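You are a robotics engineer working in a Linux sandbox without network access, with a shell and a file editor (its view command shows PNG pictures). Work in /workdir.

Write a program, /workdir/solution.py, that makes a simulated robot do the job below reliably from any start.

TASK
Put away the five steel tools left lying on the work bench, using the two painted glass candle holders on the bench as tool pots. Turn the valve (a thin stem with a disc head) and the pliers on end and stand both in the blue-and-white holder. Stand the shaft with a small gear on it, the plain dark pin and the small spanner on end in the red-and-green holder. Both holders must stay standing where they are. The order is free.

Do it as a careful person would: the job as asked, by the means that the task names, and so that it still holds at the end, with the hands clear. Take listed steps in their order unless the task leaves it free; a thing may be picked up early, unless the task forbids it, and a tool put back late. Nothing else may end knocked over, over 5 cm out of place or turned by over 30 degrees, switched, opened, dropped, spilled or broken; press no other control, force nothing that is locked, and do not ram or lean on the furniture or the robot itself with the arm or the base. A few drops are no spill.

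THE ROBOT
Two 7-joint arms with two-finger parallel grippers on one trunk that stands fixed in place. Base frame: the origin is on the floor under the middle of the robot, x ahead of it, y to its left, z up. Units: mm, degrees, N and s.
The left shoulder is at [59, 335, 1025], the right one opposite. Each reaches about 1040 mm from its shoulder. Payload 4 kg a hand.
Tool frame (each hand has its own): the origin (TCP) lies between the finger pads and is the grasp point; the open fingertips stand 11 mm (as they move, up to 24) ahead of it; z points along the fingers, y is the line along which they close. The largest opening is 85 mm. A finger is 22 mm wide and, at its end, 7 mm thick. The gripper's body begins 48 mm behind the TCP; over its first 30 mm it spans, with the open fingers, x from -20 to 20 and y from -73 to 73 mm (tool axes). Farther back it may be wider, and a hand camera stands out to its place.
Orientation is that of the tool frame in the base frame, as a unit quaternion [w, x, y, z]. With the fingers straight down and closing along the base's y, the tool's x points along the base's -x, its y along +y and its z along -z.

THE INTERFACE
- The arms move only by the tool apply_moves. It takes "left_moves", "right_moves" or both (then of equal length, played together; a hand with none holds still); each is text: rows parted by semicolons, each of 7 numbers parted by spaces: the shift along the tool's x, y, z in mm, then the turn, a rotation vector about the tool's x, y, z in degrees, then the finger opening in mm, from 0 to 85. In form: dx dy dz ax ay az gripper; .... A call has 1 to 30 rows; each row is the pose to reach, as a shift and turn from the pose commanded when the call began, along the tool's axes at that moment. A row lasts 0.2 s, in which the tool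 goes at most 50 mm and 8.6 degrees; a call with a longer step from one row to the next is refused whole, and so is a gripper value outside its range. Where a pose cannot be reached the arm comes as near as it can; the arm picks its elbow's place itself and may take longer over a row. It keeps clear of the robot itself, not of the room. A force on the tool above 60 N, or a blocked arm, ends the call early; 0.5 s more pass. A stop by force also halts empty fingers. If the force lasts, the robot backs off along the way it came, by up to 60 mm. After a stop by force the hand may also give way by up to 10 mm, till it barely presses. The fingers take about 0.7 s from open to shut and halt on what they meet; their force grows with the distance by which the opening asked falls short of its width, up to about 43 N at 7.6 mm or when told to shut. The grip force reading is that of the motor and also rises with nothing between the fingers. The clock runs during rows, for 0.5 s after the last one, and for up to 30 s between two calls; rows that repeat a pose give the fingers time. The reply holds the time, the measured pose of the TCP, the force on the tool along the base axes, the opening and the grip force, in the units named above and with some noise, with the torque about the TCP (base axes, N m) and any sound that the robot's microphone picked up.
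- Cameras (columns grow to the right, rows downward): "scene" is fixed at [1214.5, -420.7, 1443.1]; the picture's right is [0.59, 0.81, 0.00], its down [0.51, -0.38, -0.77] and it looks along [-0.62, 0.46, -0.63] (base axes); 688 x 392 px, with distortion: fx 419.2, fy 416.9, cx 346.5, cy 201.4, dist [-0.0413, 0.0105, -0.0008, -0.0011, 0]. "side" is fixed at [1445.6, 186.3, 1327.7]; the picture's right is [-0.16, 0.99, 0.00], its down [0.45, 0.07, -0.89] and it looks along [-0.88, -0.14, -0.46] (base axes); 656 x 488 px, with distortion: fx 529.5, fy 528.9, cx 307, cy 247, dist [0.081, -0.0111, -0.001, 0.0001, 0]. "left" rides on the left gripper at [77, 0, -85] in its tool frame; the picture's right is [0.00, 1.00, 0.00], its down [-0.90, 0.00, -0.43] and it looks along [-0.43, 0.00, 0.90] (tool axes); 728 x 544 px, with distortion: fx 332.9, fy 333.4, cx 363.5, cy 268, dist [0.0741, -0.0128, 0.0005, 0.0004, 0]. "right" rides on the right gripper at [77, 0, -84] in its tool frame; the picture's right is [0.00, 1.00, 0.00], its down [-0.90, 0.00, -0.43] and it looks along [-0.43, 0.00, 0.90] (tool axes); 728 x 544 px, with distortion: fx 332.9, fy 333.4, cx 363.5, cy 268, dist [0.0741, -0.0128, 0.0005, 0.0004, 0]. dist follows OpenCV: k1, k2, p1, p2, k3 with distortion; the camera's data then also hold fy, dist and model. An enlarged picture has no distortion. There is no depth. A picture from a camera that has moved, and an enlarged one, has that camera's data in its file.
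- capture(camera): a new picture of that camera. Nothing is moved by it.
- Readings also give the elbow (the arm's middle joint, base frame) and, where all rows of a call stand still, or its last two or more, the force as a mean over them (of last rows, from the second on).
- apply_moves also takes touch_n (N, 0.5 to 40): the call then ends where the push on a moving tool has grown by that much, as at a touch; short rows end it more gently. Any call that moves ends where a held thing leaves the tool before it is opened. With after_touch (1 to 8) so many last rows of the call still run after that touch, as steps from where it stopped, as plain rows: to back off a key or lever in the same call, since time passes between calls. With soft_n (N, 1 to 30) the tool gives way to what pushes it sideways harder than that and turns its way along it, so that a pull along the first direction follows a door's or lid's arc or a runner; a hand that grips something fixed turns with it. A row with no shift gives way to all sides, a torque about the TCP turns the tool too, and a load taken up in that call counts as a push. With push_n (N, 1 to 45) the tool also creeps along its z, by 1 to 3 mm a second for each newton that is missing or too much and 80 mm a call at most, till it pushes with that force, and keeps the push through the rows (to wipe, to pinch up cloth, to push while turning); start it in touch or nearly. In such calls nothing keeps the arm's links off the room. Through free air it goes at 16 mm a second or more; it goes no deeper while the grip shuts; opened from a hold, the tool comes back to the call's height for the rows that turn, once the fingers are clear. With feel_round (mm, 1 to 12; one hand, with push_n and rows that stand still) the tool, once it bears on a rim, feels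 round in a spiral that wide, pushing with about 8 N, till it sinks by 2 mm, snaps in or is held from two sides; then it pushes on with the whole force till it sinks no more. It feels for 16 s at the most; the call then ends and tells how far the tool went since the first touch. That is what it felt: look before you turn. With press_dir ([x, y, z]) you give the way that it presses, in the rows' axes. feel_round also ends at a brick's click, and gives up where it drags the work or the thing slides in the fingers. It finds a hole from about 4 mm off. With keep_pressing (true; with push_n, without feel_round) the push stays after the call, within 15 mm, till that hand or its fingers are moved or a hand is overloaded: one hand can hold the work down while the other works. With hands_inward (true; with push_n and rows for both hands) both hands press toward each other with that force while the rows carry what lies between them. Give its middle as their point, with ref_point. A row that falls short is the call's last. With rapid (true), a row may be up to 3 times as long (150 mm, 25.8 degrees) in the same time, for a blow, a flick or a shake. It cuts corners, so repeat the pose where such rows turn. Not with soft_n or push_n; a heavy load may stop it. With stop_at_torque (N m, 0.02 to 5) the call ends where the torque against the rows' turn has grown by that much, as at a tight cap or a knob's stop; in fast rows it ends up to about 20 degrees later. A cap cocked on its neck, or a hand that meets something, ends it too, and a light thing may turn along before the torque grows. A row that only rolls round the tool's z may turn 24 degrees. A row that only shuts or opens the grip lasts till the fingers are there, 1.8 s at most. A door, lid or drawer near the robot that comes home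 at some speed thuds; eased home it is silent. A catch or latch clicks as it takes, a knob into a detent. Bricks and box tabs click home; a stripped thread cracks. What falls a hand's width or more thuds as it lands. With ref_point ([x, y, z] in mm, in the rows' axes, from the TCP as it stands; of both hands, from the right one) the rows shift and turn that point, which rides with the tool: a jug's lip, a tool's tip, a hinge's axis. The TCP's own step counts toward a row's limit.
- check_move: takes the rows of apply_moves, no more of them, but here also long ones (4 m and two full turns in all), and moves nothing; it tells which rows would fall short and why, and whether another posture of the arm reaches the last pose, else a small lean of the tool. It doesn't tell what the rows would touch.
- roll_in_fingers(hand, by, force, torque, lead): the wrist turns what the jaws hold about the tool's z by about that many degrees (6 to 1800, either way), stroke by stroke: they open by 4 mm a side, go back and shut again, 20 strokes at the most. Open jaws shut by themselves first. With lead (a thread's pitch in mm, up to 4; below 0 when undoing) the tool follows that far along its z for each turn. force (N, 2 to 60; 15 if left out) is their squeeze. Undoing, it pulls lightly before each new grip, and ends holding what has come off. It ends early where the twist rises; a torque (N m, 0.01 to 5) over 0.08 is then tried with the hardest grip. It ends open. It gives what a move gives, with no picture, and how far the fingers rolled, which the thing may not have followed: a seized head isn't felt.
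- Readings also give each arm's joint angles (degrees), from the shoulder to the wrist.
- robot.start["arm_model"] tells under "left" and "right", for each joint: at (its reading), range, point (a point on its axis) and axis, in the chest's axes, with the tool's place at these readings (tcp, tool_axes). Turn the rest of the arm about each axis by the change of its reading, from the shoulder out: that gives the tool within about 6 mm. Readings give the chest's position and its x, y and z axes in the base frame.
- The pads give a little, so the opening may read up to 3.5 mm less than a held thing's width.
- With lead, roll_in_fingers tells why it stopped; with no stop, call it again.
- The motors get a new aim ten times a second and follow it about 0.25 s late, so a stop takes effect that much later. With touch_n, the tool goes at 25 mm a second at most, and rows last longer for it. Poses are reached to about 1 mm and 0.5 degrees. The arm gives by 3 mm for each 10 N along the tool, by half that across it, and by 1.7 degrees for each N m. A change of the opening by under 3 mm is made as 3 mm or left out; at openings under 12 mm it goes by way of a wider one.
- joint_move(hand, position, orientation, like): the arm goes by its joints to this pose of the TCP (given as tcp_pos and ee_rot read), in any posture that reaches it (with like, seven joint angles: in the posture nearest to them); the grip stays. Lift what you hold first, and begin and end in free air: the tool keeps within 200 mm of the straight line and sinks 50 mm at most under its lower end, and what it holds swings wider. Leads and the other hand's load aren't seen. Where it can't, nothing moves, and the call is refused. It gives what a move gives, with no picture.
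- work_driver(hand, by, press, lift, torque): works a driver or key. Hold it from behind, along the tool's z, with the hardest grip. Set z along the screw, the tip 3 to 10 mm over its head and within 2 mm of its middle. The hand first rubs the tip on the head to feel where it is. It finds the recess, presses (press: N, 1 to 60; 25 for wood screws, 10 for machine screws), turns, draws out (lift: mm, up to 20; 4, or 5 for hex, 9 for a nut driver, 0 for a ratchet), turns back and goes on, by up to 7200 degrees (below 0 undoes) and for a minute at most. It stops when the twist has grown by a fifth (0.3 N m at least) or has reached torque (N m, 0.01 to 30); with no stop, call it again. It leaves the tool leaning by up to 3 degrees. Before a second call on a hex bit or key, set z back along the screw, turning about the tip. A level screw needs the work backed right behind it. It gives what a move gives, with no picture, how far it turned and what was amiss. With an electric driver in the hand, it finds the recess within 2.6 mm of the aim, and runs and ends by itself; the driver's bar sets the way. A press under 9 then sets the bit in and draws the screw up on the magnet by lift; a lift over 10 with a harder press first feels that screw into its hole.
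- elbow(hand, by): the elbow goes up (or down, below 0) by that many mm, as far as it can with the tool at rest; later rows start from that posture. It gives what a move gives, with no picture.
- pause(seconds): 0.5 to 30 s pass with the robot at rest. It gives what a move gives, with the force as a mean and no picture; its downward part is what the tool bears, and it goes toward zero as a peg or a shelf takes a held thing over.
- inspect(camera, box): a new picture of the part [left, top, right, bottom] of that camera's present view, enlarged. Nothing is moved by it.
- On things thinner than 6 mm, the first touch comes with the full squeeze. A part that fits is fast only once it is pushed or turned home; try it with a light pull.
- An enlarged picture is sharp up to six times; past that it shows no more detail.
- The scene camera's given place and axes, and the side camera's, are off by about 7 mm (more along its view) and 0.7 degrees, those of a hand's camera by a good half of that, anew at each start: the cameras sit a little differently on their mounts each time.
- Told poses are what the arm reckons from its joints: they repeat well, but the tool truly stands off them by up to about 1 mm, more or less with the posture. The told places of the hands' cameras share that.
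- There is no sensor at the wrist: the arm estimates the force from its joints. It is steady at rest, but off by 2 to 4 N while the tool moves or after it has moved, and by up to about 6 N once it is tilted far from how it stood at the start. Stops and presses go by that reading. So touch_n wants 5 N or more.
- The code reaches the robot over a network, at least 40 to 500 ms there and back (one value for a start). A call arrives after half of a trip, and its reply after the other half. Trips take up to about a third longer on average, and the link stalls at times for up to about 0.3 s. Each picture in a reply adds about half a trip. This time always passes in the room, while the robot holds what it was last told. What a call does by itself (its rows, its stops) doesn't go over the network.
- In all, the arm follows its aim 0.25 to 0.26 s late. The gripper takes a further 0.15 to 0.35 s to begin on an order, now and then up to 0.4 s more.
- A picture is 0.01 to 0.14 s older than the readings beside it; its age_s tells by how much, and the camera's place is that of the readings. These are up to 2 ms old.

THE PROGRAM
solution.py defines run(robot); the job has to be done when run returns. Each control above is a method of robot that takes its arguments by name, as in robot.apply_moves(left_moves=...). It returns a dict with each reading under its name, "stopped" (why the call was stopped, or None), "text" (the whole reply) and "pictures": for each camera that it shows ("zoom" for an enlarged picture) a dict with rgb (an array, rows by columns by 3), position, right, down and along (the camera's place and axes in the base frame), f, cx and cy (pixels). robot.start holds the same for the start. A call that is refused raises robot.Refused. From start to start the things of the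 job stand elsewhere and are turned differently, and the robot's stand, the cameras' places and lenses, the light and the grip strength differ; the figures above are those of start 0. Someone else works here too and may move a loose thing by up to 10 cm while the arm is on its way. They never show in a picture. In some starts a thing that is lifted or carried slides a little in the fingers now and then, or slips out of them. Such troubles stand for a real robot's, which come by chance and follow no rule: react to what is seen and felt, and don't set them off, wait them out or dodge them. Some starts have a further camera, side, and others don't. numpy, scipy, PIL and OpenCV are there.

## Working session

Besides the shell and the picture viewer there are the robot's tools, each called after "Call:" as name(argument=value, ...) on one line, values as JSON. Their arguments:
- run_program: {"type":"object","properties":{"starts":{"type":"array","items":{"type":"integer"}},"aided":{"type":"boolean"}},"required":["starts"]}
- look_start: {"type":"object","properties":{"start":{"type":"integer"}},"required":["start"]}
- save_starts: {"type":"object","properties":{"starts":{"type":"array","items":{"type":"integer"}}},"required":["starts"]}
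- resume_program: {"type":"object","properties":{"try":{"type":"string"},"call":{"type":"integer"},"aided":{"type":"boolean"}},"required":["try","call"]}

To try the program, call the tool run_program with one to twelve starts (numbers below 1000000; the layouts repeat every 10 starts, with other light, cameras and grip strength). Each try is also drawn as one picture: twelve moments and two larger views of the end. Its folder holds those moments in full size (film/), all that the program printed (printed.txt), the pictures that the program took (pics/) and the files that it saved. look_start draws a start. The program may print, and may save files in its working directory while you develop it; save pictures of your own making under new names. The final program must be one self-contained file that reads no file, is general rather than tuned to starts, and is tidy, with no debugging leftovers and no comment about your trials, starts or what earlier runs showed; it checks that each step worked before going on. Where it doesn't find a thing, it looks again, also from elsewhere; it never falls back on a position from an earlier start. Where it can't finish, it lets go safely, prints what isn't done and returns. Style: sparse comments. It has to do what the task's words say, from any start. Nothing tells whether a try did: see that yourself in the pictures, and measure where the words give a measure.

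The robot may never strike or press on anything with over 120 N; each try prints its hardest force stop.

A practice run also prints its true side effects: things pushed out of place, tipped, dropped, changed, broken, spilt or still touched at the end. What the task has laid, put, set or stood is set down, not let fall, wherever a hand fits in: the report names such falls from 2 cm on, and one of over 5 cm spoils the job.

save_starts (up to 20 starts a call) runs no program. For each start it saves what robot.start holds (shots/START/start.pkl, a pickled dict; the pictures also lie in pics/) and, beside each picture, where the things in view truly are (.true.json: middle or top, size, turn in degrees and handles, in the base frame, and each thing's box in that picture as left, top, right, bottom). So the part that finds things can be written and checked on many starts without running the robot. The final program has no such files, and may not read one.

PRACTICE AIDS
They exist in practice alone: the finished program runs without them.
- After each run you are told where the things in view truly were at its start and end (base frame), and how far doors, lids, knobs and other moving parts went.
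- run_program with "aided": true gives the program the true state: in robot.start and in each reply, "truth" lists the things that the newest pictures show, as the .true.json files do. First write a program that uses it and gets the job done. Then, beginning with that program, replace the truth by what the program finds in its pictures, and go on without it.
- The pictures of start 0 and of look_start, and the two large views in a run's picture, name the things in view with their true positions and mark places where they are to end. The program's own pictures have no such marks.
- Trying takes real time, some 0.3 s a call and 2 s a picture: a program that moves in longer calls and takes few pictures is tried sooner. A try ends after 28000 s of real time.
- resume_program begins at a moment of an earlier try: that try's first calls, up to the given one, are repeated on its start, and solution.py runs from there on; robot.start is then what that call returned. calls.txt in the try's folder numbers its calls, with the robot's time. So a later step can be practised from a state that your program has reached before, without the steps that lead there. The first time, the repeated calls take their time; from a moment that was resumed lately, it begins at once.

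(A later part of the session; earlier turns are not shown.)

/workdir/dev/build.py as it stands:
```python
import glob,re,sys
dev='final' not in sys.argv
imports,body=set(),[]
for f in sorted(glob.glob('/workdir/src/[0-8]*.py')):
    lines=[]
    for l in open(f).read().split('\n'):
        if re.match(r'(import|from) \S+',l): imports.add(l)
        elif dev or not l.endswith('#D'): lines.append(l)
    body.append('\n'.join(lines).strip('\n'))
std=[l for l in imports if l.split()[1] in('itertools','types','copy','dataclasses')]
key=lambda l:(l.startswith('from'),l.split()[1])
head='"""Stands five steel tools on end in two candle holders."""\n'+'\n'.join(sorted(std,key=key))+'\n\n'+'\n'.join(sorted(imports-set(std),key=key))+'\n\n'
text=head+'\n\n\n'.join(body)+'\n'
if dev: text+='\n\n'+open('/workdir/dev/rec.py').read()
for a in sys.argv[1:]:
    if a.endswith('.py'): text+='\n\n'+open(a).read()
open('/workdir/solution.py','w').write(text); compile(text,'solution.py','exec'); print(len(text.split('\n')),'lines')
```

View /workdir/runs/032_start319/film.png

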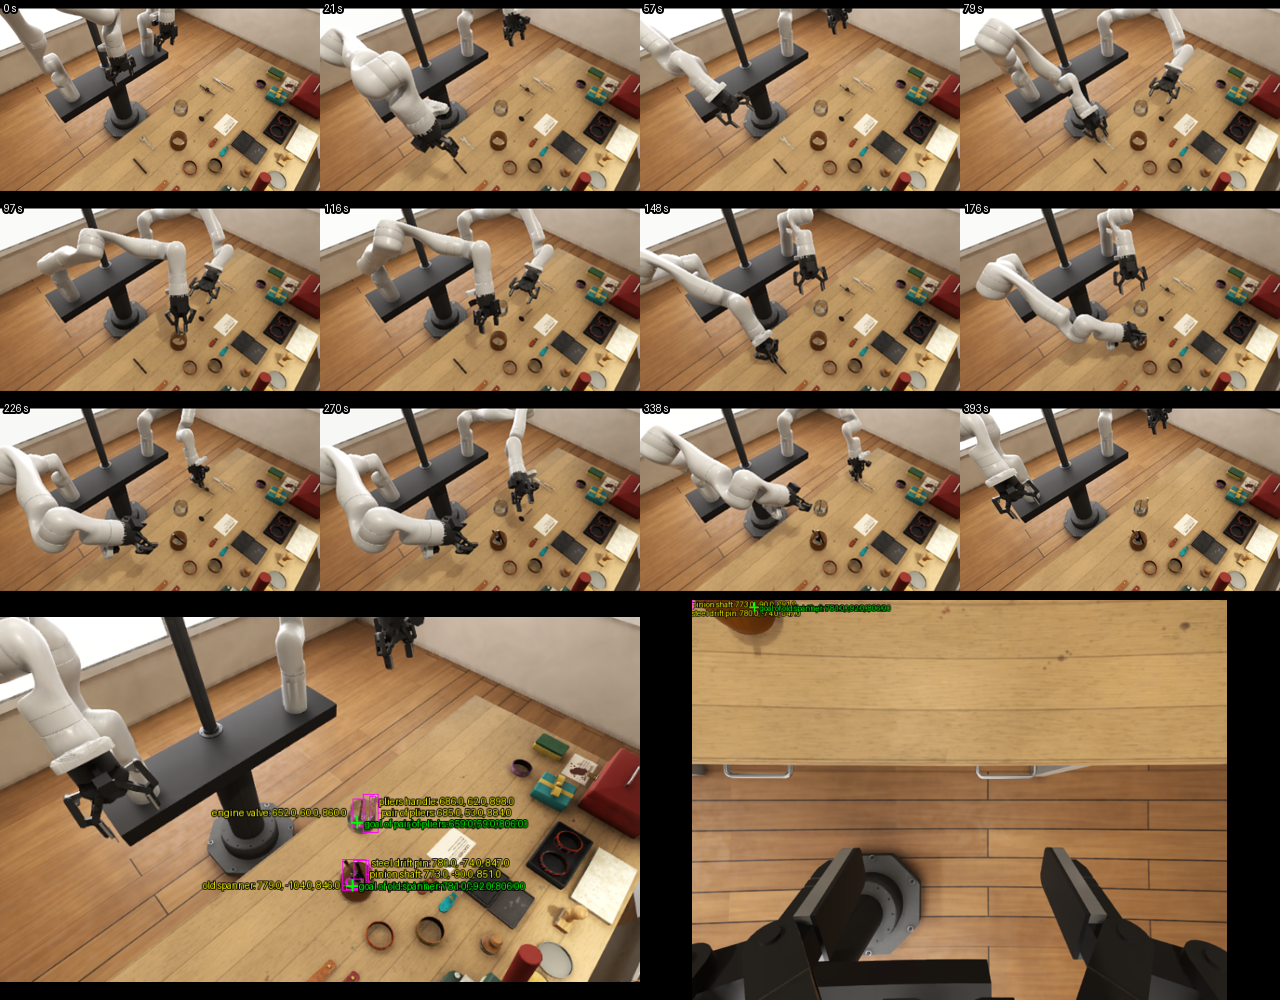

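```bash
cd /workdir; cat dev/pics.py; for s in 319 306 310; do echo == $s; ls runs/032_start$s/pics | grep png | tr '\n' ' '; echo; done; awk '{printf "%s:%s:%s  ", $1,$2,substr($4,1,5)}' runs/032_start319/calls.txt
```

```text
"""pics.py run first last [cols width]: montage of the pictures taken in those calls"""
import sys,pickle,numpy as np,cv2
d=sys.argv[1]; start,calls=pickle.load(open(d+'/calls.pkl','rb'))
idx=[]
for a in sys.argv[2].split(','):
    lo,_,hi=a.partition('-'); idx+=range(int(lo),int(hi or lo)+1)
cols=int(sys.argv[3]) if len(sys.argv)>3 else 3; w=int(sys.argv[4]) if len(sys.argv)>4 else 520
ims=[]
for i in idx:
    n,k,r=calls[i-1]
    if isinstance(r,dict) and n in('capture','inspect'):
        for c,p in r['pictures'].items():
            im=cv2.resize(p['rgb'][...,::-1],(w,w*3//4),interpolation=cv2.INTER_AREA); cv2.putText(im,f"{i} {n} {k['camera']}",(5,18),0,0.6,(0,255,255),2); ims.append(im)
while len(ims)%cols: ims.append(ims[0]*0)
cv2.imwrite('/tmp/m.png',np.vstack([np.hstack(ims[i:i+cols]) for i in range(0,len(ims),cols)]))
== 319
000_left.png 000_right.png 000_scene.png 000_side.png 002_left.png 005_left.png 008_left.png 010_right.png 013_right.png 016_right.png 018_left.png 022_right.png 032_right.png 039_right.png 044_zoom.png 049_right.png 050_zoom.png 053_right.png 054_zoom.png 060_right.png 061_zoom.png 067_right.png 068_zoom.png 080_right.png 086_right.png 091_zoom.png 098_right.png 099_zoom.png 102_right.png 103_zoom.png 109_right.png 110_zoom.png 115_right.png 116_zoom.png 122_left.png 128_left.png 133_zoom.png 140_left.png 141_zoom.png 143_left.png 144_zoom.png 150_left.png 151_zoom.png 156_left.png 157_zoom.png 165_left.png 171_left.png 175_zoom.png 180_left.png 181_zoom.png 183_left.png 184_zoom.png 189_left.png 190_zoom.png 196_left.png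 197_zoom.png 201_left.png 207_left.png 211_zoom.png 216_left.png 217_zoom.png 219_left.png 220_zoom.png 225_left.png 226_zoom.png 232_left.png 233_zoom.png 
== 306
000_left.png 000_right.png 000_scene.png 000_side.png 002_left.png 005_left.png 008_left.png 010_right.png 013_right.png 016_right.png 018_left.png 022_right.png 034_right.png 041_right.png 046_zoom.png 051_right.png 052_zoom.png 055_right.png 056_zoom.png 062_right.png 063_zoom.png 069_right.png 070_zoom.png 076_right.png 083_right.png 091_left.png 092_right.png 097_right.png 103_right.png 107_zoom.png 112_right.png 113_zoom.png 115_right.png 116_zoom.png 122_right.png 123_zoom.png 129_right.png 130_zoom.png 137_left.png 143_left.png 148_zoom.png 152_left.png 153_zoom.png 156_left.png 157_zoom.png 162_left.png 163_zoom.png 169_left.png 170_zoom.png 176_left.png 181_left.png 186_zoom.png 190_left.png 191_zoom.png 193_left.png 194_zoom.png 200_left.png 201_zoom.png 206_left.png 207_zoom.png 213_left.png 219_left.png 223_zoom.png 227_left.png 228_zoom.png 230_left.png 231_zoom.png 237_left.png 238_zoom.png 243_left.png 244_zoom.png 
== 310
000_left.png 000_right.png 000_scene.png 000_side.png 002_left.png 005_left.png 008_left.png 010_right.png 013_right.png 016_right.png 018_left.png 022_right.png 034_right.png 041_right.png 046_zoom.png 051_right.png 052_zoom.png 055_right.png 056_zoom.png 062_right.png 063_zoom.png 070_right.png 071_zoom.png 080_right.png 086_right.png 091_zoom.png 099_right.png 100_zoom.png 102_right.png 103_zoom.png 109_right.png 110_zoom.png 116_right.png 117_zoom.png 124_left.png 130_left.png 138_left.png 139_right.png 142_left.png 148_left.png 156_left.png 157_right.png 162_left.png 168_left.png 175_left.png 176_right.png 180_left.png 185_left.png 190_zoom.png 195_left.png 196_zoom.png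 199_left.png 200_zoom.png 205_left.png 206_zoom.png 212_left.png 213_zoom.png 217_left.png 223_left.png 227_zoom.png 231_left.png 232_zoom.png 234_left.png 235_zoom.png 241_left.png 242_zoom.png 247_left.png 248_zoom.png 254_left.png 259_left.png 263_zoom.png 268_left.png 269_zoom.png 271_left.png 272_zoom.png 277_left.png 278_zoom.png 284_left.png 285_zoom.png 
1:2.9:joint  2:3.0:captu  3:7.1:joint  4:7.2:captu  5:13.7:joint  6:13.7:captu  7:16.6:joint  8:16.7:captu  9:20.8:joint  10:20.8:captu  11:27.4:joint  12:27.4:captu  13:29.7:joint  14:29.8:captu  15:32.8:joint  16:34.9:joint  17:35.0:captu  18:38.0:joint  19:56.8:joint  20:60.6:joint  21:63.6:joint  22:66.1:joint  23:68.4:joint  24:68.5:captu  25:70.6:apply  26:74.2:apply  27:78.8:apply  28:79.6:apply  29:79.8:captu  30:81.1:apply  31:82.4:apply  32:84.0:apply  33:84.1:inspe  34:88.1:joint  35:91.7:joint  36:94.9:joint  37:95.0:captu  38:95.2:inspe  39:97.5:apply  40:97.5:captu  41:97.8:inspe  42:98.9:apply  43:102.2:apply  44:104.0:apply  45:106.3:apply  46:106.4:captu  47:106.6:inspe  48:108.2:apply  49:110.2:apply  50:111.3:apply  51:113.0:apply  52:113.1:captu  53:113.3:inspe  54:116.2:joint  55:118.7:joint  56:121.4:joint  57:124.2:joint  58:127.2:joint  59:129.9:joint  60:132.3:joint  61:134.8:joint  62:134.9:captu  63:137.0:apply  64:140.7:apply  65:145.0:apply  66:145.8:apply  67:145.8:captu  68:146.9:apply  69:148.3:apply  70:150.0:apply  71:150.1:inspe  72:154.2:joint  73:155.8:joint  74:158.4:joint  75:161.6:joint  76:164.9:joint  77:165.0:captu  78:165.2:inspe  79:167.2:apply  80:167.3:captu  81:167.5:inspe  82:168.6:apply  83:172.0:apply  84:173.7:apply  85:176.1:apply  86:176.2:captu  87:176.4:inspe  88:177.9:apply  89:179.9:apply  90:181.1:apply  91:182.8:apply  92:183.0:captu  93:183.2:inspe  94:203.1:joint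  95:205.4:joint  96:209.5:joint  97:212.0:joint  98:212.0:captu  99:214.4:apply  100:218.1:apply  101:222.3:apply  102:223.0:apply  103:223.1:captu  104:224.4:apply  105:226.0:apply  106:227.6:apply  107:227.6:inspe  108:230.2:joint  109:232.8:joint  110:235.5:joint  111:238.3:joint  112:241.5:joint  113:241.5:captu  114:241.8:inspe  115:244.4:apply  116:244.5:captu  117:244.7:inspe  118:246.4:apply  119:249.7:apply  120:251.7:apply  121:254.5:apply  122:254.6:captu  123:254.8:inspe  124:256.5:apply  125:258.5:apply  126:259.6:apply  127:261.4:apply  128:261.4:captu  129:261.7:inspe  130:264.9:joint  131:269.6:joint  132:273.1:joint  133:275.6:joint  134:277.9:joint  135:280.1:joint  136:280.2:captu  137:282.2:apply  138:285.9:apply  139:290.4:apply  140:291.3:apply  141:291.4:captu  142:292.5:apply  143:294.1:apply  144:295.7:apply  145:295.8:inspe  146:298.8:joint  147:301.9:joint  148:305.2:joint  149:305.3:captu  150:305.6:inspe  151:307.6:apply  152:307.6:captu  153:307.9:inspe  154:308.9:apply  155:312.3:apply  156:314.2:apply  157:316.6:apply  158:316.7:captu  159:316.9:inspe  160:318.5:apply  161:320.4:apply  162:321.6:apply  163:323.4:apply  164:323.4:captu  165:323.7:inspe  166:327.7:joint  167:330.2:joint  168:331.9:joint  169:332.0:captu  170:334.4:apply  171:338.2:apply  172:342.5:apply  173:343.4:apply  174:343.5:captu  175:344.8:apply  176:346.2:apply  177:347.9:apply  178:348.0:inspe  179:350.9:joint  180:353.5:joint  181:356.6:joint  182:356.7:captu  183:357.0:inspe  184:359.7:apply  185:359.8:captu  186:360.0:inspe  187:361.2:apply  188:364.5:apply  189:366.3:apply  190:369.2:apply  191:369.3:captu  192:369.5:inspe  193:371.1:apply  194:373.1:apply  195:374.2:apply  196:375.9:apply  197:376.0:captu  198:376.3:inspe  199:379.8:joint  200:382.1:joint  201:385.2:joint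  202:388.0:joint  203:390.8:joint  204:393.4:joint  
```

```bash
cd /workdir; cat > dev/pm.py <<'E'
"""pm.py run n,n,n cols width: montage of a try's saved pictures"""
import sys,glob,cv2,numpy as np
d=sys.argv[1]; cols=int(sys.argv[3]); w=int(sys.argv[4]); ims=[]
for n in sys.argv[2].split(','):
    for f in glob.glob('%s/pics/%03d_*.png'%(d,int(n))):
        im=cv2.resize(cv2.imread(f),(w,w*3//4),interpolation=cv2.INTER_AREA); cv2.putText(im,f.split('/')[-1],(5,18),0,0.6,(0,255,255),2); ims.append(im)
while len(ims)%cols: ims.append(ims[0]*0)
cv2.imwrite(sys.argv[5] if len(sys.argv)>5 else '/tmp/m.png',np.vstack([np.hstack(ims[i:i+cols]) for i in range(0,len(ims),cols)]))
E
python3 dev/pm.py runs/032_start319 54,61,68,103,110,116,144,151,157 3 520 /tmp/m.png; python3 dev/pm.py runs/032_start306 56,63,70,116,123,130,157,163,170 3 520 /tmp/m2.png;  python3 dev/pm.py runs/032_start310 56,63,71,103,110,117,200,206,213 3 520 /tmp/m3.png
```

```text
(no output)
```

View /tmp/m.png

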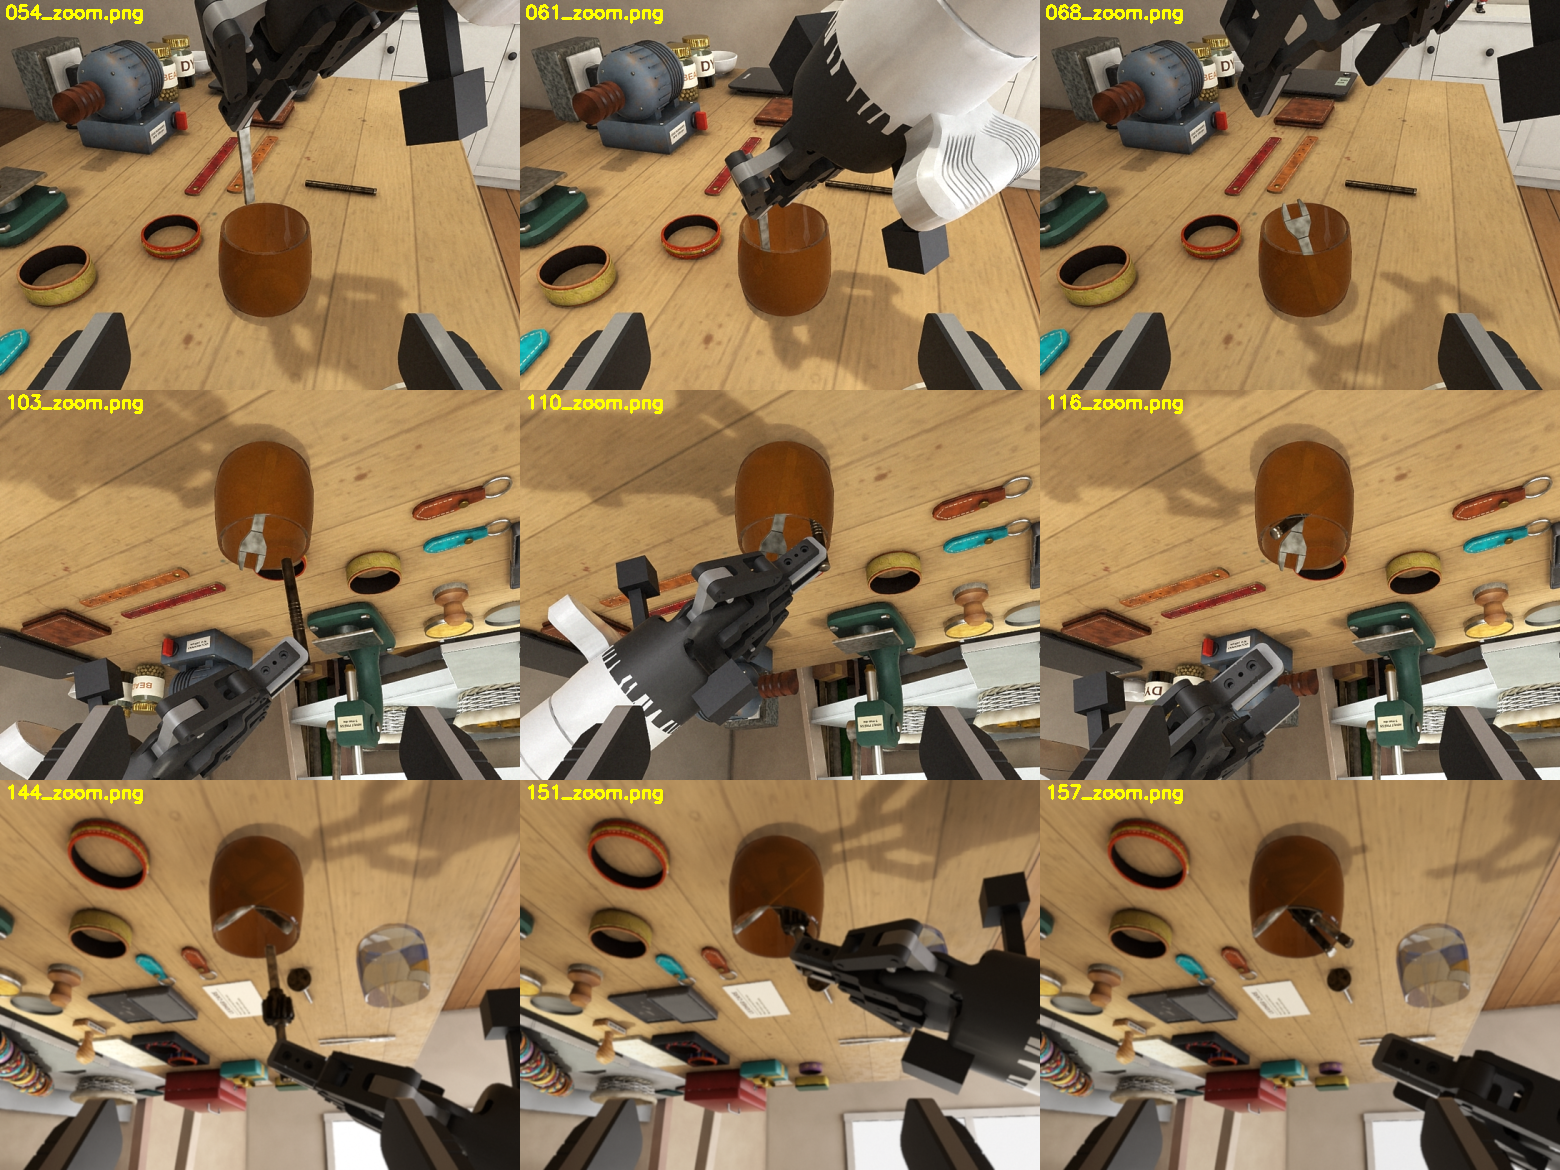

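View /tmp/m2.png

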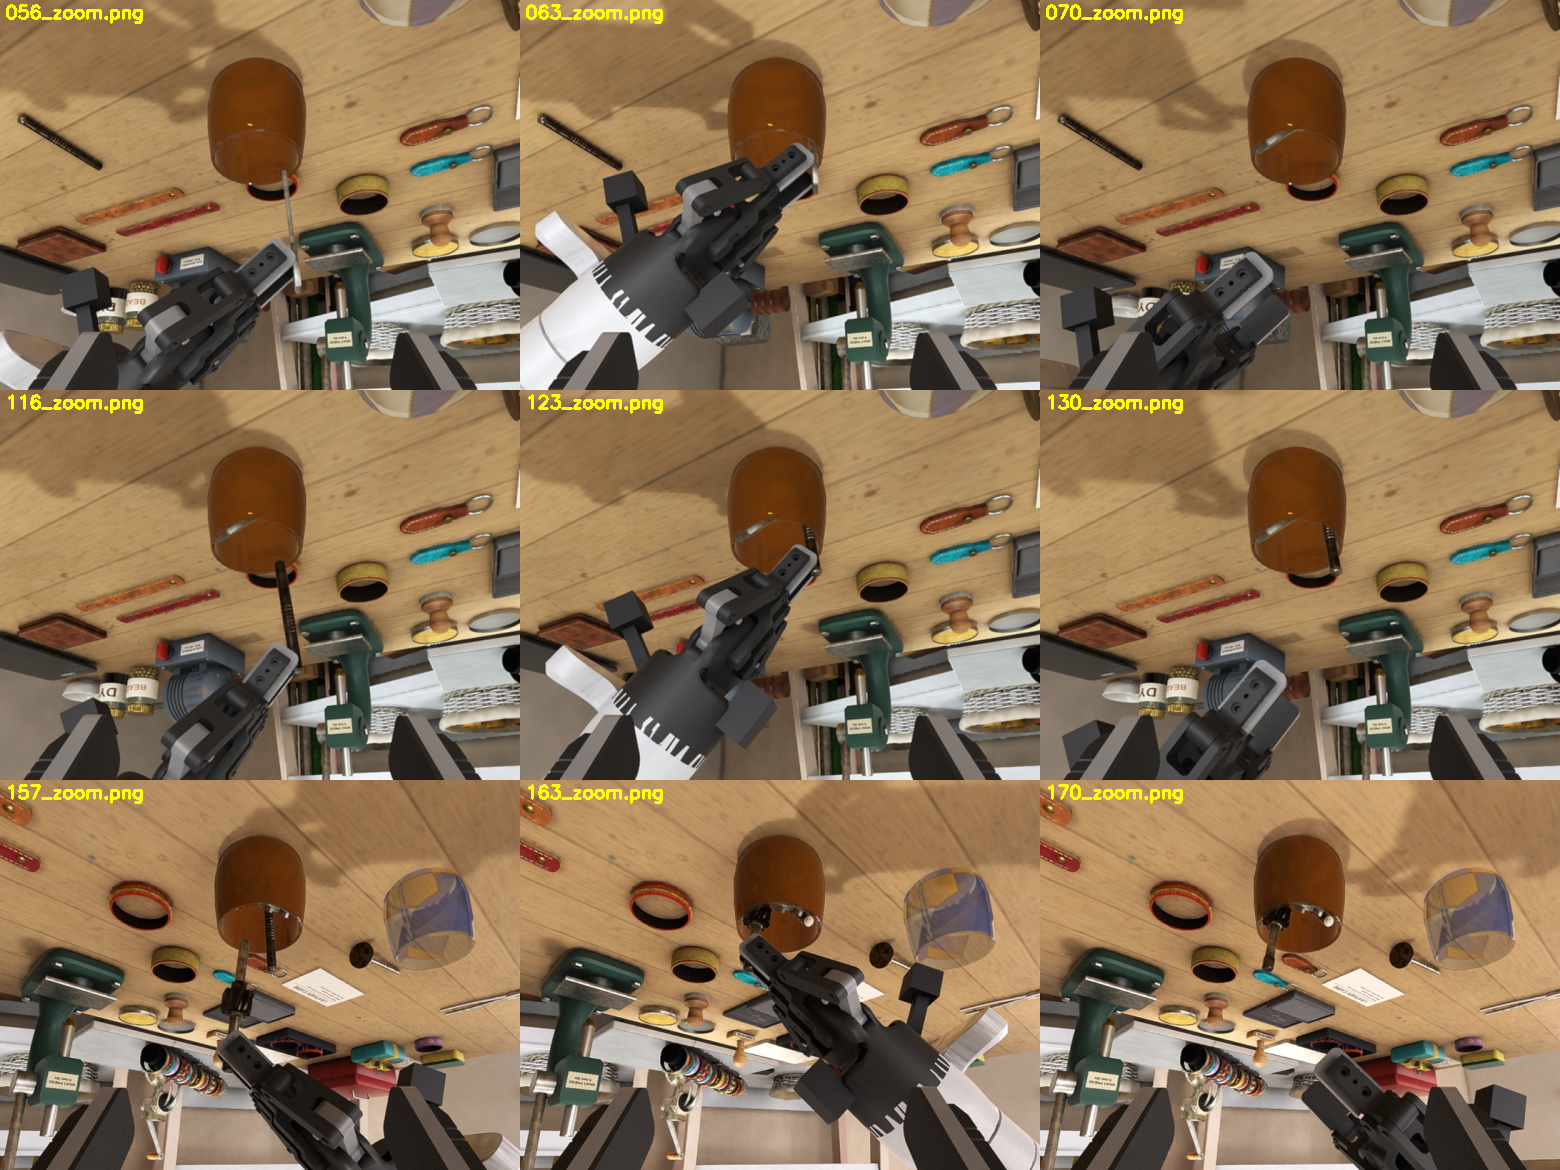

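View /tmp/m3.png

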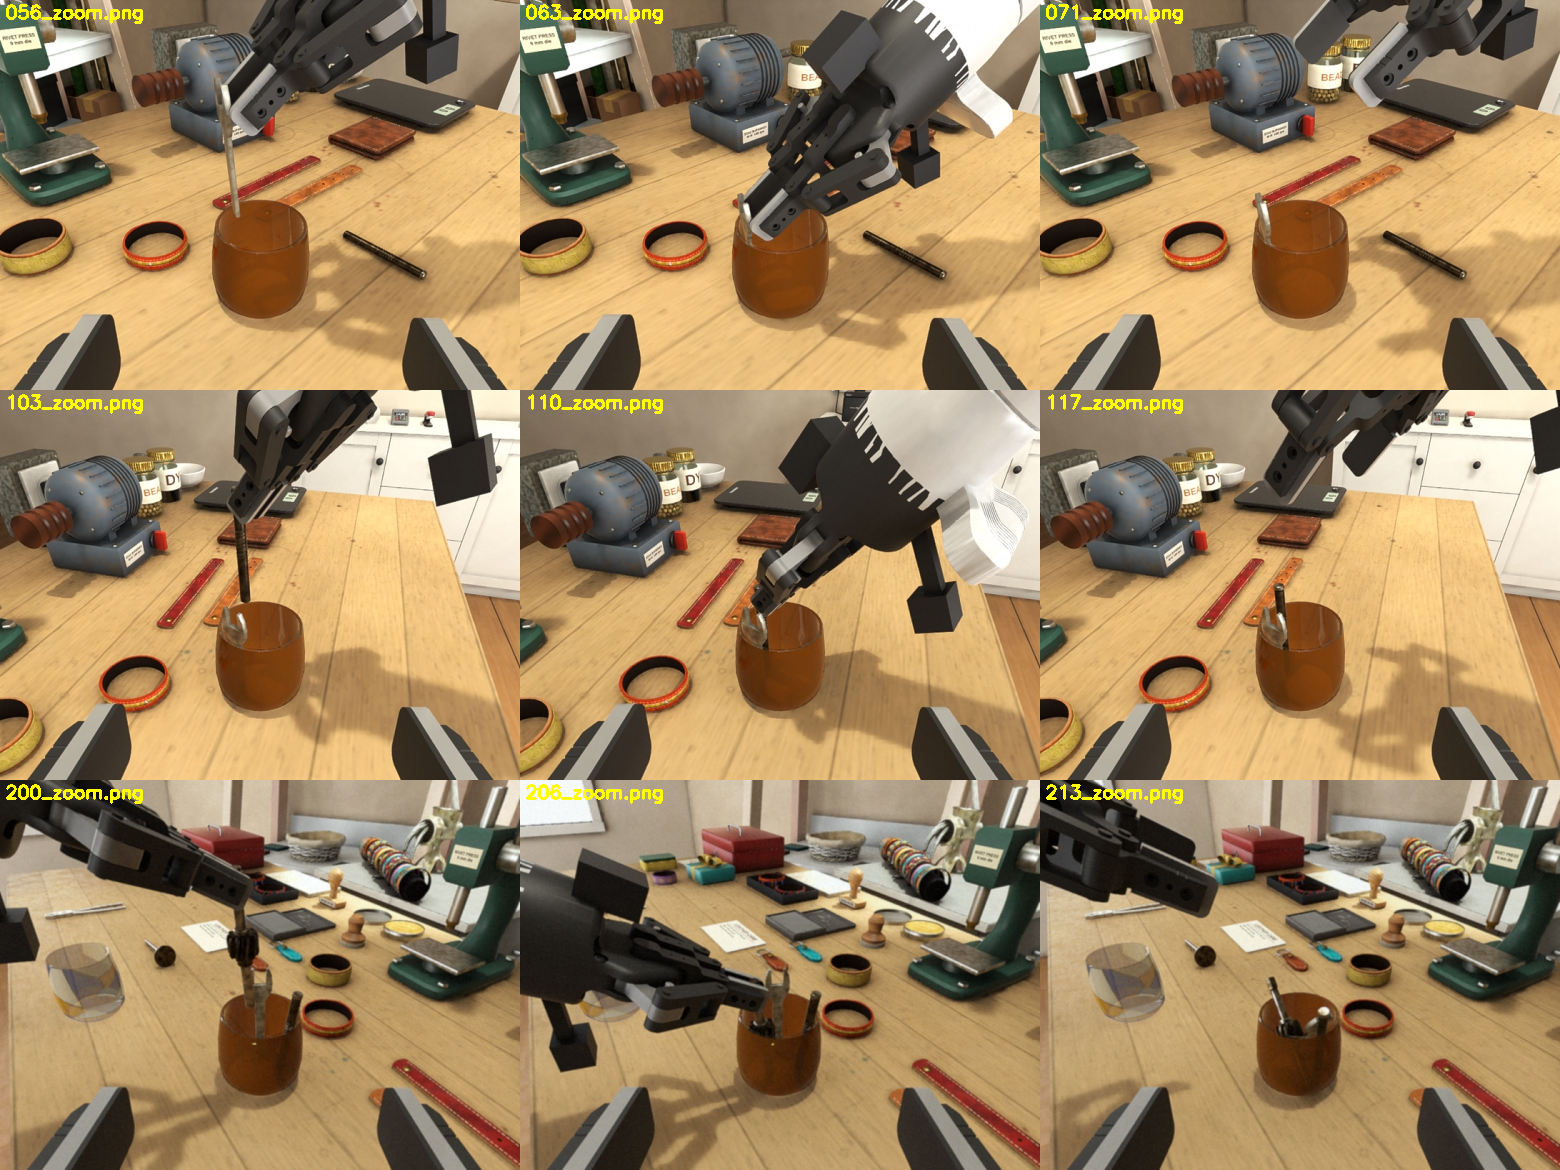

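```bash
cd /workdir; python3 dev/build.py; grep -n "#D" src/60_job.py | cut -c1-230; cat dev/sm.py; cat dev/dn.py
```

```text
1556 lines
54:        keep(view)  #D
63:            log('travel', arm.name, len(way), np.degrees(q).round(), goal[:3, 3].round())  #D
96:        log('bench', self.bench, self.calibration.x)  #D
110:            log('holder lost', quality)  #D
113:        log('holder', holder.name, quality, centre, off(holder, centre))  #D
132:                log('spot', tool.name, quality, T[:3, 3], round(bearing(T[:, 0]), 1), off(tool, T))  #D
165:        log('touch', round(height, 2), touched, arm.read('contact_force'))  #D
186:            log('UNSEEN')  #D
217:        log('grip', arm.width, g.width, arm.read('finger_force'), arm.read('contact_force'), arm.pose[:3, 3] - g.pose[:3, 3])  #D
237:            log('post', round(cost, 1), (target - carry(T, CAMERA[None])[0]).round(), p.pose[:3, 1])  #D
243:        log('NO POST')  #D
259:        log('in hand', quality, off(tool, arm.pose @ g.held), off(tool, arm.pose @ held))  #D
260:        draw([view], [(tool.pieces, arm.pose @ held)])  #D
261:        stash('held', views=[view], tool=tool.name, hand=arm.pose, held=g.held, pinch=g.pinch)  #D
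276:            log('place', round(p.cost, 1), 'lean', np.degrees(np.arccos(min(1, up[2]))).round(1), 'dir', bearing(up).round(), p.foot - holder.centre, off_line)  #D
285:            log('floor', round(height, 1), arm.read('contact_force'), arm.width)  #D
288:                log('down', off(tool, p.tool_pose))  #D
301:        log('backdrop', lookup(view.free, view.project(way)).mean(1))  #D
309:        log('release', arm.opening - g.width)  #D
314:        stash('stood', views=[view], holder=holder, tools=[tool], bench=self.bench)  #D
316:        draw([view], [(tool.pieces, T)])  #D
317:        log('stood', quality, off(tool, T), [(t.name, off(t, t.pose)) for t in self.contents(holder)])  #D
338:            log('laid', (down @ arm.held)[:3, 3], round(bearing((down @ arm.held)[:, 0])), arm.pose[2, 3] - down[2, 3])  #D
349:                    log('RELAY', tool.name, g.arm.name, g.choice)  #D
386:        log('PLAN', tool.name, g.arm.name, g.choice, round(g.cost, 1), round(g.place.cost, 1))  #D
406:        log('TROUBLE', why, '' if isinstance(why, Trouble) else _tb.format_exc())  #D
"""compact summary of runs: sm.py 010 [starts]"""
import sys,glob,re
for d in sorted(glob.glob('/workdir/runs/%s_start*'%sys.argv[1]),key=lambda d:int(d.split('start')[1])):
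    if len(sys.argv)>2 and d.split('start')[1] not in sys.argv[2:]: continue
    L=open(d+'/log.txt').read().split('\n'); out=[]; tilts={}
    for l in L:
        c=l.split(' ')[0]
        if '| PLAN' in l: out.append('\n  %s %s'%(c,' '.join(l.split('PLAN ')[1].split(' (')[0].split()[-2:])[:9]))
        elif '| RELAY' in l: out.append('\n  %s RELAY'%c)
        elif '| in hand' in l:
            m=re.findall(r'err\[([^\]]*)\]',l); e=[max(abs(float(x)) for x in v.split()) for v in m]
            out.append('q%s(%s)'%(l.split('in hand ')[1].split()[0][1:],'>'.join('%.0f'%x for x in e)))
        elif '| floor' in l: out.append('f'+l.split('floor ')[1].split()[0])
        elif '| stood' in l:
            out.append('S%s %s'%(l.split('stood ')[1].split()[0][1:],'/'.join(re.findall(r"tilt (\d+)/\d+'",l))))
        elif 'TROUBLE' in l: out.append('[%s %s]'%(c,l.split('TROUBLE ')[1][:46]))
        elif 'SLIP' in l: out.append('SLIP'+re.search(r'\[[^\]]*\]',l).group(0).replace('. ',' '))
        elif 'NO POST' in l: out.append('NP')
        elif ('holder lost' in l and not l.endswith('lost 0')) or 'laid' in l or 'Traceback' in l or 'Error' in l: out.append('{%s}'%l[:60])
        elif 'STOP' in l and 'left the tool' not in l: out.append('{%s}'%l[:90])
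        elif 'END' in l: out.append('| '+l)
    print(d.split('/')[-1],' '.join(out))
"""dn.py 011: for each release: truth of tool relative to the holder just before release and after"""
import sys,glob,pickle,re,numpy as np
np.set_printoptions(suppress=True,precision=1,linewidth=200)
N={'spanner':'old spanner','pin':'steel drift pin','shaft':'pinion shaft','valve':'engine valve','pliers':'pair of pliers'}
for d in sorted(glob.glob('/workdir/runs/%s_start*'%sys.argv[1])):
    L=open(d+'/log.txt').read().split('\n'); start,calls=pickle.load(open(d+'/calls.pkl','rb'))
    for i,l in enumerate(L):
        if '| PLAN' in l: name=l.split('PLAN ')[1].split(' (')[0].split()[-2]; ch=l.split(' (')[1].split(')')[0]
        if '| place' in l: pl=l
        if '| floor' in l: fl=l
        if '| holder' in l and 'err' in l: herr=re.search(r'err\[[^\]]*\]',l).group(0)
        if '| down' in l and name in sys.argv[2:]:
            c=int(l.split()[0]); tr=calls[c-1][2].get('truth',[])+calls[c-2][2].get('truth',[])
            t=[x for x in tr if x['name']==N[name]]; h=[x for x in tr if x['name']=='candle holder' and (x['size'][0]==48)==(name in('valve','pliers'))]
            st=next((x for x in L[i:i+12] if '| stood' in x),'')
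            rel=np.array(t[0]['centre'])-h[0]['top'] if t and h else None
            print(d[-3:],name,ch[:13],'lean',re.search(r'lean (\S+) dir (\S+)',pl).groups(),'f',fl.split('floor ')[1].split(']')[0]+']','h',herr,'| r %.1f z %.0f tilt %s'%(np.hypot(*rel[:2]),rel[2],t[0].get('tilt')) if rel is not None else '', '->',re.findall(r'tilt (\S+)/',st)[:1])
```

Call:
run_program(starts=[319,306,310], aided=true)

```text
start 319: the program ran to its end; ended at 421 s after 208 calls; force stops 0; side effects: none; picture: runs/033_start319/film.png
truly, at the start (base frame, mm): engine valve middle [772.0, 154.0, 810.0], turned 32.0 degrees; candle holder top [658.0, 59.0, 806.0], turned 27.0 degrees; pinion shaft middle [664.0, 300.0, 812.0], turned -90.0 degrees; candle holder top [781.0, -92.0, 806.0], turned 146.0 degrees; steel drift pin middle [733.0, -300.0, 805.0], turned -90.0 degrees; old spanner middle [671.0, -200.0, 802.0], turned -90.0 degrees; pair of pliers middle [702.0, 423.0, 804.0], turned -90.0 degrees; painted candle holder middle [658.0, 59.0, 837.0], turned 89.0 degrees; painted candle holder middle [781.0, -92.0, 837.0], turned -144.0 degrees; pliers handle middle [688.0, 415.0, 805.0], turned to -0.0 degrees (shut 0.0, open 28.0)
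truly, at the end (base frame, mm): engine valve middle [652.0, 60.0, 860.0], turned -172.0 degrees; candle holder top [658.0, 59.0, 806.0], turned 27.0 degrees; pinion shaft middle [781.0, -103.0, 852.0], turned 87.0 degrees; candle holder top [781.0, -92.0, 806.0], turned 146.0 degrees; steel drift pin middle [792.0, -69.0, 853.0], turned 158.0 degrees; old spanner middle [785.0, -86.0, 845.0], turned 77.0 degrees; pair of pliers middle [684.0, 55.0, 884.0], turned 85.0 degrees; pliers handle middle [685.0, 63.0, 898.0], turned to 0.0 degrees (shut 0.0, open 28.0)
truly, parts that move: pliers handle turns from 0 (shut) to 28 (open) degrees: -0 at the start, -0 to -0 on the way, 0 at the end; brown fob key ring turns from -120 (shut) to 120 (open) degrees: -0.1 at the start, -0.1 to -0.1 on the way, -0.1 at the end; brown fob rivet slides from 0 (shut) to 3 (open) mm: 0 at the start, 0 to 0 on the way, 0 at the end; burnisher switch turns from 0 (shut) to 60 (open) degrees: 0 at the start, 0 to 0 on the way, 0 at the end; press lever turns from 0 (shut) to 63 (open) degrees: -0 at the start, -0 to -0 on the way, -0 at the end; strap drawer slides from 0 (shut) to 320 (open) mm: 0 at the start, 0 to 0 on the way, 0 at the end; teal fob key ring turns from -120 (shut) to 120 (open) degrees: -0.1 at the start, -0.1 to -0.1 on the way, -0.1 at the end; teal fob rivet slides from 0 (shut) to 3 (open) mm: 0 at the start, 0 to 0 on the way, 0 at the end

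start 306: the program ran to its end; ended at 419 s after 222 calls; force stops 0; side effects: none; picture: runs/033_start306/film.png
truly, at the start (base frame, mm): engine valve middle [772.0, 104.0, 810.0], turned 32.0 degrees; candle holder top [676.0, 6.0, 806.0], turned -136.0 degrees; pinion shaft middle [664.0, 250.0, 812.0], turned -90.0 degrees; candle holder top [770.0, -137.0, 806.0], turned 39.0 degrees; steel drift pin middle [733.0, -350.0, 805.0], turned -90.0 degrees; old spanner middle [671.0, -250.0, 802.0], turned -90.0 degrees; pair of pliers middle [702.0, 374.0, 804.0], turned -90.0 degrees; painted candle holder middle [676.0, 6.0, 837.0], turned -74.0 degrees; pliers handle middle [688.0, 365.0, 805.0], turned to -0.0 degrees (shut 0.0, open 28.0); care card middle [885.0, 128.0, 801.0], turned -90.0 degrees
truly, at the end (base frame, mm): engine valve middle [669.0, 9.0, 860.0], turned -176.0 degrees; candle holder top [677.0, 8.0, 806.0], turned -139.0 degrees; pinion shaft middle [749.0, -139.0, 862.0], turned 95.0 degrees; candle holder top [770.0, -137.0, 806.0], turned 39.0 degrees; steel drift pin middle [791.0, -152.0, 853.0], turned 76.0 degrees; old spanner middle [784.0, -113.0, 855.0], turned 155.0 degrees; pair of pliers middle [702.0, 3.0, 884.0], turned 85.0 degrees
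truly, parts that move: pliers handle turns from 0 (shut) to 28 (open) degrees: -0 at the start, -0 to -0 on the way, 0 at the end; tag drawer slides from 0 (shut) to 320 (open) mm: 0 at the start, 0 to 0 on the way, 0 at the end; brown fob key ring turns from -120 (shut) to 120 (open) degrees: -0.1 at the start, -0.1 to -0.1 on the way, -0.1 at the end; press lever turns from 0 (shut) to 63 (open) degrees: -0 at the start, -0 to -0 on the way, -0 at the end; burnishing wheel turns from 0 (shut) to 360 (open) degrees: -0 at the start, -0 to -0 on the way, -0 at the end; burnisher switch turns from 0 (shut) to 60 (open) degrees: 0 at the start, 0 to 0 on the way, 0 at the end; brown fob rivet slides from 0 (shut) to 3 (open) mm: 0 at the start, 0 to 0 on the way, 0 at the end; teal fob key ring turns from -120 (shut) to 120 (open) degrees: -0.1 at the start, -0.1 to -0.1 on the way, -0.1 at the end
Setback: the pair of pliers slipped.

start 310: the program ran to its end; ended at 405 s after 202 calls; force stops 0; side effects: none; picture: runs/033_start310/film.png
truly, at the start (base frame, mm): engine valve middle [822.0, 153.0, 810.0], turned 32.0 degrees; candle holder top [706.0, 33.0, 806.0], turned 123.0 degrees; pinion shaft middle [714.0, 300.0, 812.0], turned -90.0 degrees; candle holder top [834.0, -175.0, 806.0], turned -142.0 degrees; steel drift pin middle [783.0, -300.0, 805.0], turned -90.0 degrees; old spanner middle [721.0, -200.0, 802.0], turned -90.0 degrees; pair of pliers middle [752.0, 423.0, 804.0], turned -90.0 degrees; painted candle holder middle [706.0, 33.0, 837.0], turned -175.0 degrees; painted candle holder middle [834.0, -175.0, 837.0], turned -73.0 degrees; pliers handle middle [738.0, 415.0, 805.0], turned to -0.0 degrees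 (shut 0.0, open 28.0)
truly, at the end (base frame, mm): engine valve middle [698.0, 33.0, 860.0], turned -173.0 degrees; candle holder top [706.0, 33.0, 806.0], turned 123.0 degrees; pinion shaft middle [835.0, -169.0, 851.0], turned 103.0 degrees; candle holder top [834.0, -175.0, 806.0], turned -142.0 degrees; steel drift pin middle [857.0, -186.0, 853.0], turned 81.0 degrees; old spanner middle [848.0, -152.0, 855.0], turned 154.0 degrees; pair of pliers middle [733.0, 25.0, 884.0], turned 84.0 degrees
truly, parts that move: pliers handle turns from 0 (shut) to 28 (open) degrees: -0 at the start, -0 to -0 on the way, 0 at the end; brown fob key ring turns from -120 (shut) to 120 (open) degrees: -0.1 at the start, -0.1 to -0.1 on the way, -0.1 at the end; brown fob rivet slides from 0 (shut) to 3 (open) mm: 0 at the start, 0 to 0 on the way, 0 at the end; tag drawer slides from 0 (shut) to 320 (open) mm: 0 at the start, 0 to 0 on the way, 0 at the end; burnisher switch turns from 0 (shut) to 60 (open) degrees: 0 at the start, 0 to 0 on the way, 0 at the end; burnishing wheel turns from 0 (shut) to 360 (open) degrees: -0 at the start, -0 to -0 on the way, -0 at the end; strap drawer slides from 0 (shut) to 320 (open) mm: 0 at the start, 0 to 0 on the way, 0 at the end; tool drawer slides from 0 (shut) to 320 (open) mm: 0 at the start, 0 to 0 on the way, 0 at the end
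```

```bash
cd /workdir; python3 dev/dn.py 033 spanner pin shaft; grep -v "travel\|spot\|backdrop\|touch" runs/033_start319/log.txt | cut -c1-260 | sed -n 1,62p
```

```text
306 spanner 1, -33, 23.6, lean ('4.5', '65.0') f 2.3 [ 0.1 -1.1  1.9] h err[-1.2 -0.3] | r 27.3 z 49 tilt 5 -> ['4']
306 pin 1, -37, 9, 45 lean ('7.0', '-35.0') f 2.5 [-2.1 -1.2 -0.8] h err[ 0.7 -0.5] | r 26.1 z 47 tilt 8 -> ['9']
306 shaft 1, -40, 9, 35 lean ('6.0', '-175.0') f 0.2 [ 0.2 -0.4  2.8] h err[2.2 0.1] | r 18.1 z 56 tilt 6 -> ['7']
310 spanner 1, -33, 23.6, lean ('4.5', '65.0') f 0.1 [ 3.4 -1.9  1. ] h err[-1.5 -1.3] | r 26.8 z 49 tilt 5 -> ['5']
310 pin 1, -37, 9, 45 lean ('7.0', '-25.0') f -1.0 [ 2.1 -1.1  0.4] h err[-2.7  0.1] | r 25.5 z 47 tilt 7 -> ['7']
310 shaft 1, -40, 9, 35 lean ('6.0', '-175.0') f -2.4 [ 0.5  2.2 -0.2] h err[ 0.  -2.4] | r 19.4 z 56 tilt 7 -> ['41']
319 spanner 1, -33, 23.6, lean ('4.5', '-35.0') f 1.6 [0.1 0.4 1.8] h err[0.  0.4] | r 27.2 z 49 tilt 6 -> ['42']
319 pin 1, -37, 9, 35 lean ('7.0', '65.0') f 0.2 [ 1.4  3.2 -0.1] h err[-0.4  0.2] | r 25.5 z 47 tilt 8 -> ['8']
319 shaft 1, -40, 9, 35 lean ('6.0', '-155.0') f -0.9 [-1.1  1.4  1.6] h err[0.9 0.2] | r 20.6 z 56 tilt 5 -> ['40']
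18 38| bench 800.32 [ -0.1   1.2  -0.2  -0.1  -0.4  -0.2   2.7  -1.7   0.6   0.1   0.4  -0.1 800.3]
18 38| holder lost 0
18 38| holder red 0.78 [781.4 -92.3 800.3] err[ 0.4 -0.3]
18 38| holder lost 0
18 38| holder blue 0.49 [658.4  58.8 800.3] err[ 0.4 -0.2]
18 38| PLAN spanner right (1, -33, 23.6, 45, 1, 0, 0) 0.7 0.7
20 67| post 5.4 [  67. -251. -150.] [ 0.6  0.8 -0. ]
31 90| grip 23.9 23.6 29.7 [ 1.4  1.  -0.1] [ 0.6 -0.6  0.3]
33 91| route (0, 0, 35) True [113. 148. 158. 187. 195. 222.]
38 102| holder red 0.85 [780.5 -91.5 799.6] err[-0.5  0.5]
38 102| held [-2.8 -1.3  0.2] 0.96 0.4
38 102| in hand 0.95 err[ 0.2  0.8 -1.6] tilt 4/86 err[-0.8  1.4  1.3] tilt 4/86
38 102| place 1.5 lean 4.5 dir -35.0 [ 19.  -13.3   6.2] 31.1
41 105| holder red 0.85 [780.7 -91.4 799.6] err[-0.3  0.6]
41 105| held [ 0.2 -1.4 -0.9] 0.96 0.37
41 105| in hand 0.87 err[-1.1  1.2  1.1] tilt 4/85 err[-1.8  1.8  1. ] tilt 4/86
41 105| place 2.3 lean 4.5 dir -35.0 [ 19.  -13.3   6.2] 1.84
45 114| floor 1.6 [0.1 0.4 1.8] 23.9
47 114| holder red 0.85 [781.  -91.6 799.6] err[0.  0.4]
47 114| down err[-0.1  1.  -0.4] tilt 6/86
48 116| release 9.0
53 120| holder red 0.8 [780.5 -91.2 799.6] err[-0.5  0.8]
53 120| standing [ 1.5  7.2 -1.3] 0.49 0.76
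53 120| standing [ 4.5 21.4  0.6] 0.48 0.71
53 120| standing [-0.2 34.1 -3.6] 0.98 0.59
53 120| stood 0.98 err[-0.3  0.6  0. ] tilt 42/51 [('spanner', 'err[ 21.3 -14.6  10.6] tilt 42/86')]
53 120| PLAN pin right (1, -37, 9, 35, 1, 0, 0) 0.0 0.8
58 135| post 2.9 [ 225. -130. -150.] [-0.9  0.4  0. ]
69 156| grip 8.7 9 30.0 [ 0.7  0.8 -0.7] [-0.4 -0.   0.2]
71 158| route (0, 0, 70) True [180. 200. 196. 204. 212. 221. 220. 227. 221. 221.]
78 173| holder red 0.75 [780.8 -92.  799.6] err[-0.2  0. ]
78 173| held [ 0.5 -1.2  1.6] 0.94 0.77
78 173| in hand 0.94 err[0.7 1.1 0.5] tilt 9/83 err[-0.3 -1.   0.2] tilt 9/82
78 173| place 0.2 lean 7.0 dir 65.0 [ 8.5 18.1  6.5] 30.11
81 176| holder red 0.74 [781.  -91.9 799.6] err[-0.   0.1]
81 176| held [-0.   1.4  1.1] 0.98 0.78
81 176| in hand 0.98 err[-0.4 -0.3  0. ] tilt 8/83 err[-0.1  0.3 -0. ] tilt 8/82
81 176| place 0.2 lean 7.0 dir 65.0 [ 8.5 18.1  6.5] 1.83
85 185| floor 0.2 [ 1.4  3.2 -0.1] 8.7
87 185| holder red 0.8 [780.6 -91.8 799.6] err[-0.4  0.2]
87 185| down err[-0.2  0.4 -0.7] tilt 8/83
88 187| release 19
93 192| holder red 0.78 [781.2 -92.3 799.6] err[ 0.2 -0.3]
93 192| standing [-0.3  1.3  0. ] 0.99 0.49
93 192| standing [-15.5   2.6   2.3] 0.85 0.53
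93 192| standing [-24.   22.3   4.9] 0.68 0.54
93 192| stood 0.99 err[ 1.3 -0.6 -0.9] tilt 8/82 [('spanner', 'err[ 0.4 -0.4  0. ] tilt 42/51'), ('pin', 'err[ 1.4 -0.1 -0.7] tilt 8/83')]
93 192| PLAN gear shaft left (1, -40, 9, 35, 1, 0, 0) 0.0 4.9
96 215| post 3.7 [  67.  251. -150.] [-0.2  1.   0. ]
108 243| grip 9.1 9 29.7 [ 0.9 -0.4  1.6] [-0.4 -0.8  0.3]
110 244| route (0, 0, 35) False [114. 129. 132. 142. 142. 151. 152. 161. 166. 181.]
110 244| route (0, 0, 70) False [114. 131. 132. 142. 142. 151. 152. 161. 166. 181.]
110 244| route (0, 90, 35) True [114. 126. 132. 140. 142. 150. 152. 165. 166. 187.]
117 258| holder red 0.76 [782.6 -92.1 799.6] err[ 1.6 -0.1]
117 258| held [ 2.1  2.1 -0.2] 0.98 0.8
117 258| in hand 0.98 err[-0.4  0.3  1.2] tilt 6/84 err[ 2.   0.8 -0.6] tilt 6/84
117 258| place 4.3 lean 6.0 dir -155.0 [-12.5  -5.8   6.4] 34.78
120 261| holder red 0.74 [782.2 -92.6 799.6] err[ 1.2 -0.6]
120 261| held [ 0.1 -1.  -1. ] 0.95 0.75
120 261| in hand 0.95 err[ 2.3  0.5 -0.7] tilt 6/84 err[ 2.   0.5 -0.8] tilt 6/83
120 261| place 4.3 lean 6.0 dir -155.0 [-12.5  -5.8   6.4] 2.21
124 271| floor -0.9 [-1.1  1.4  1.6] 9.1
```

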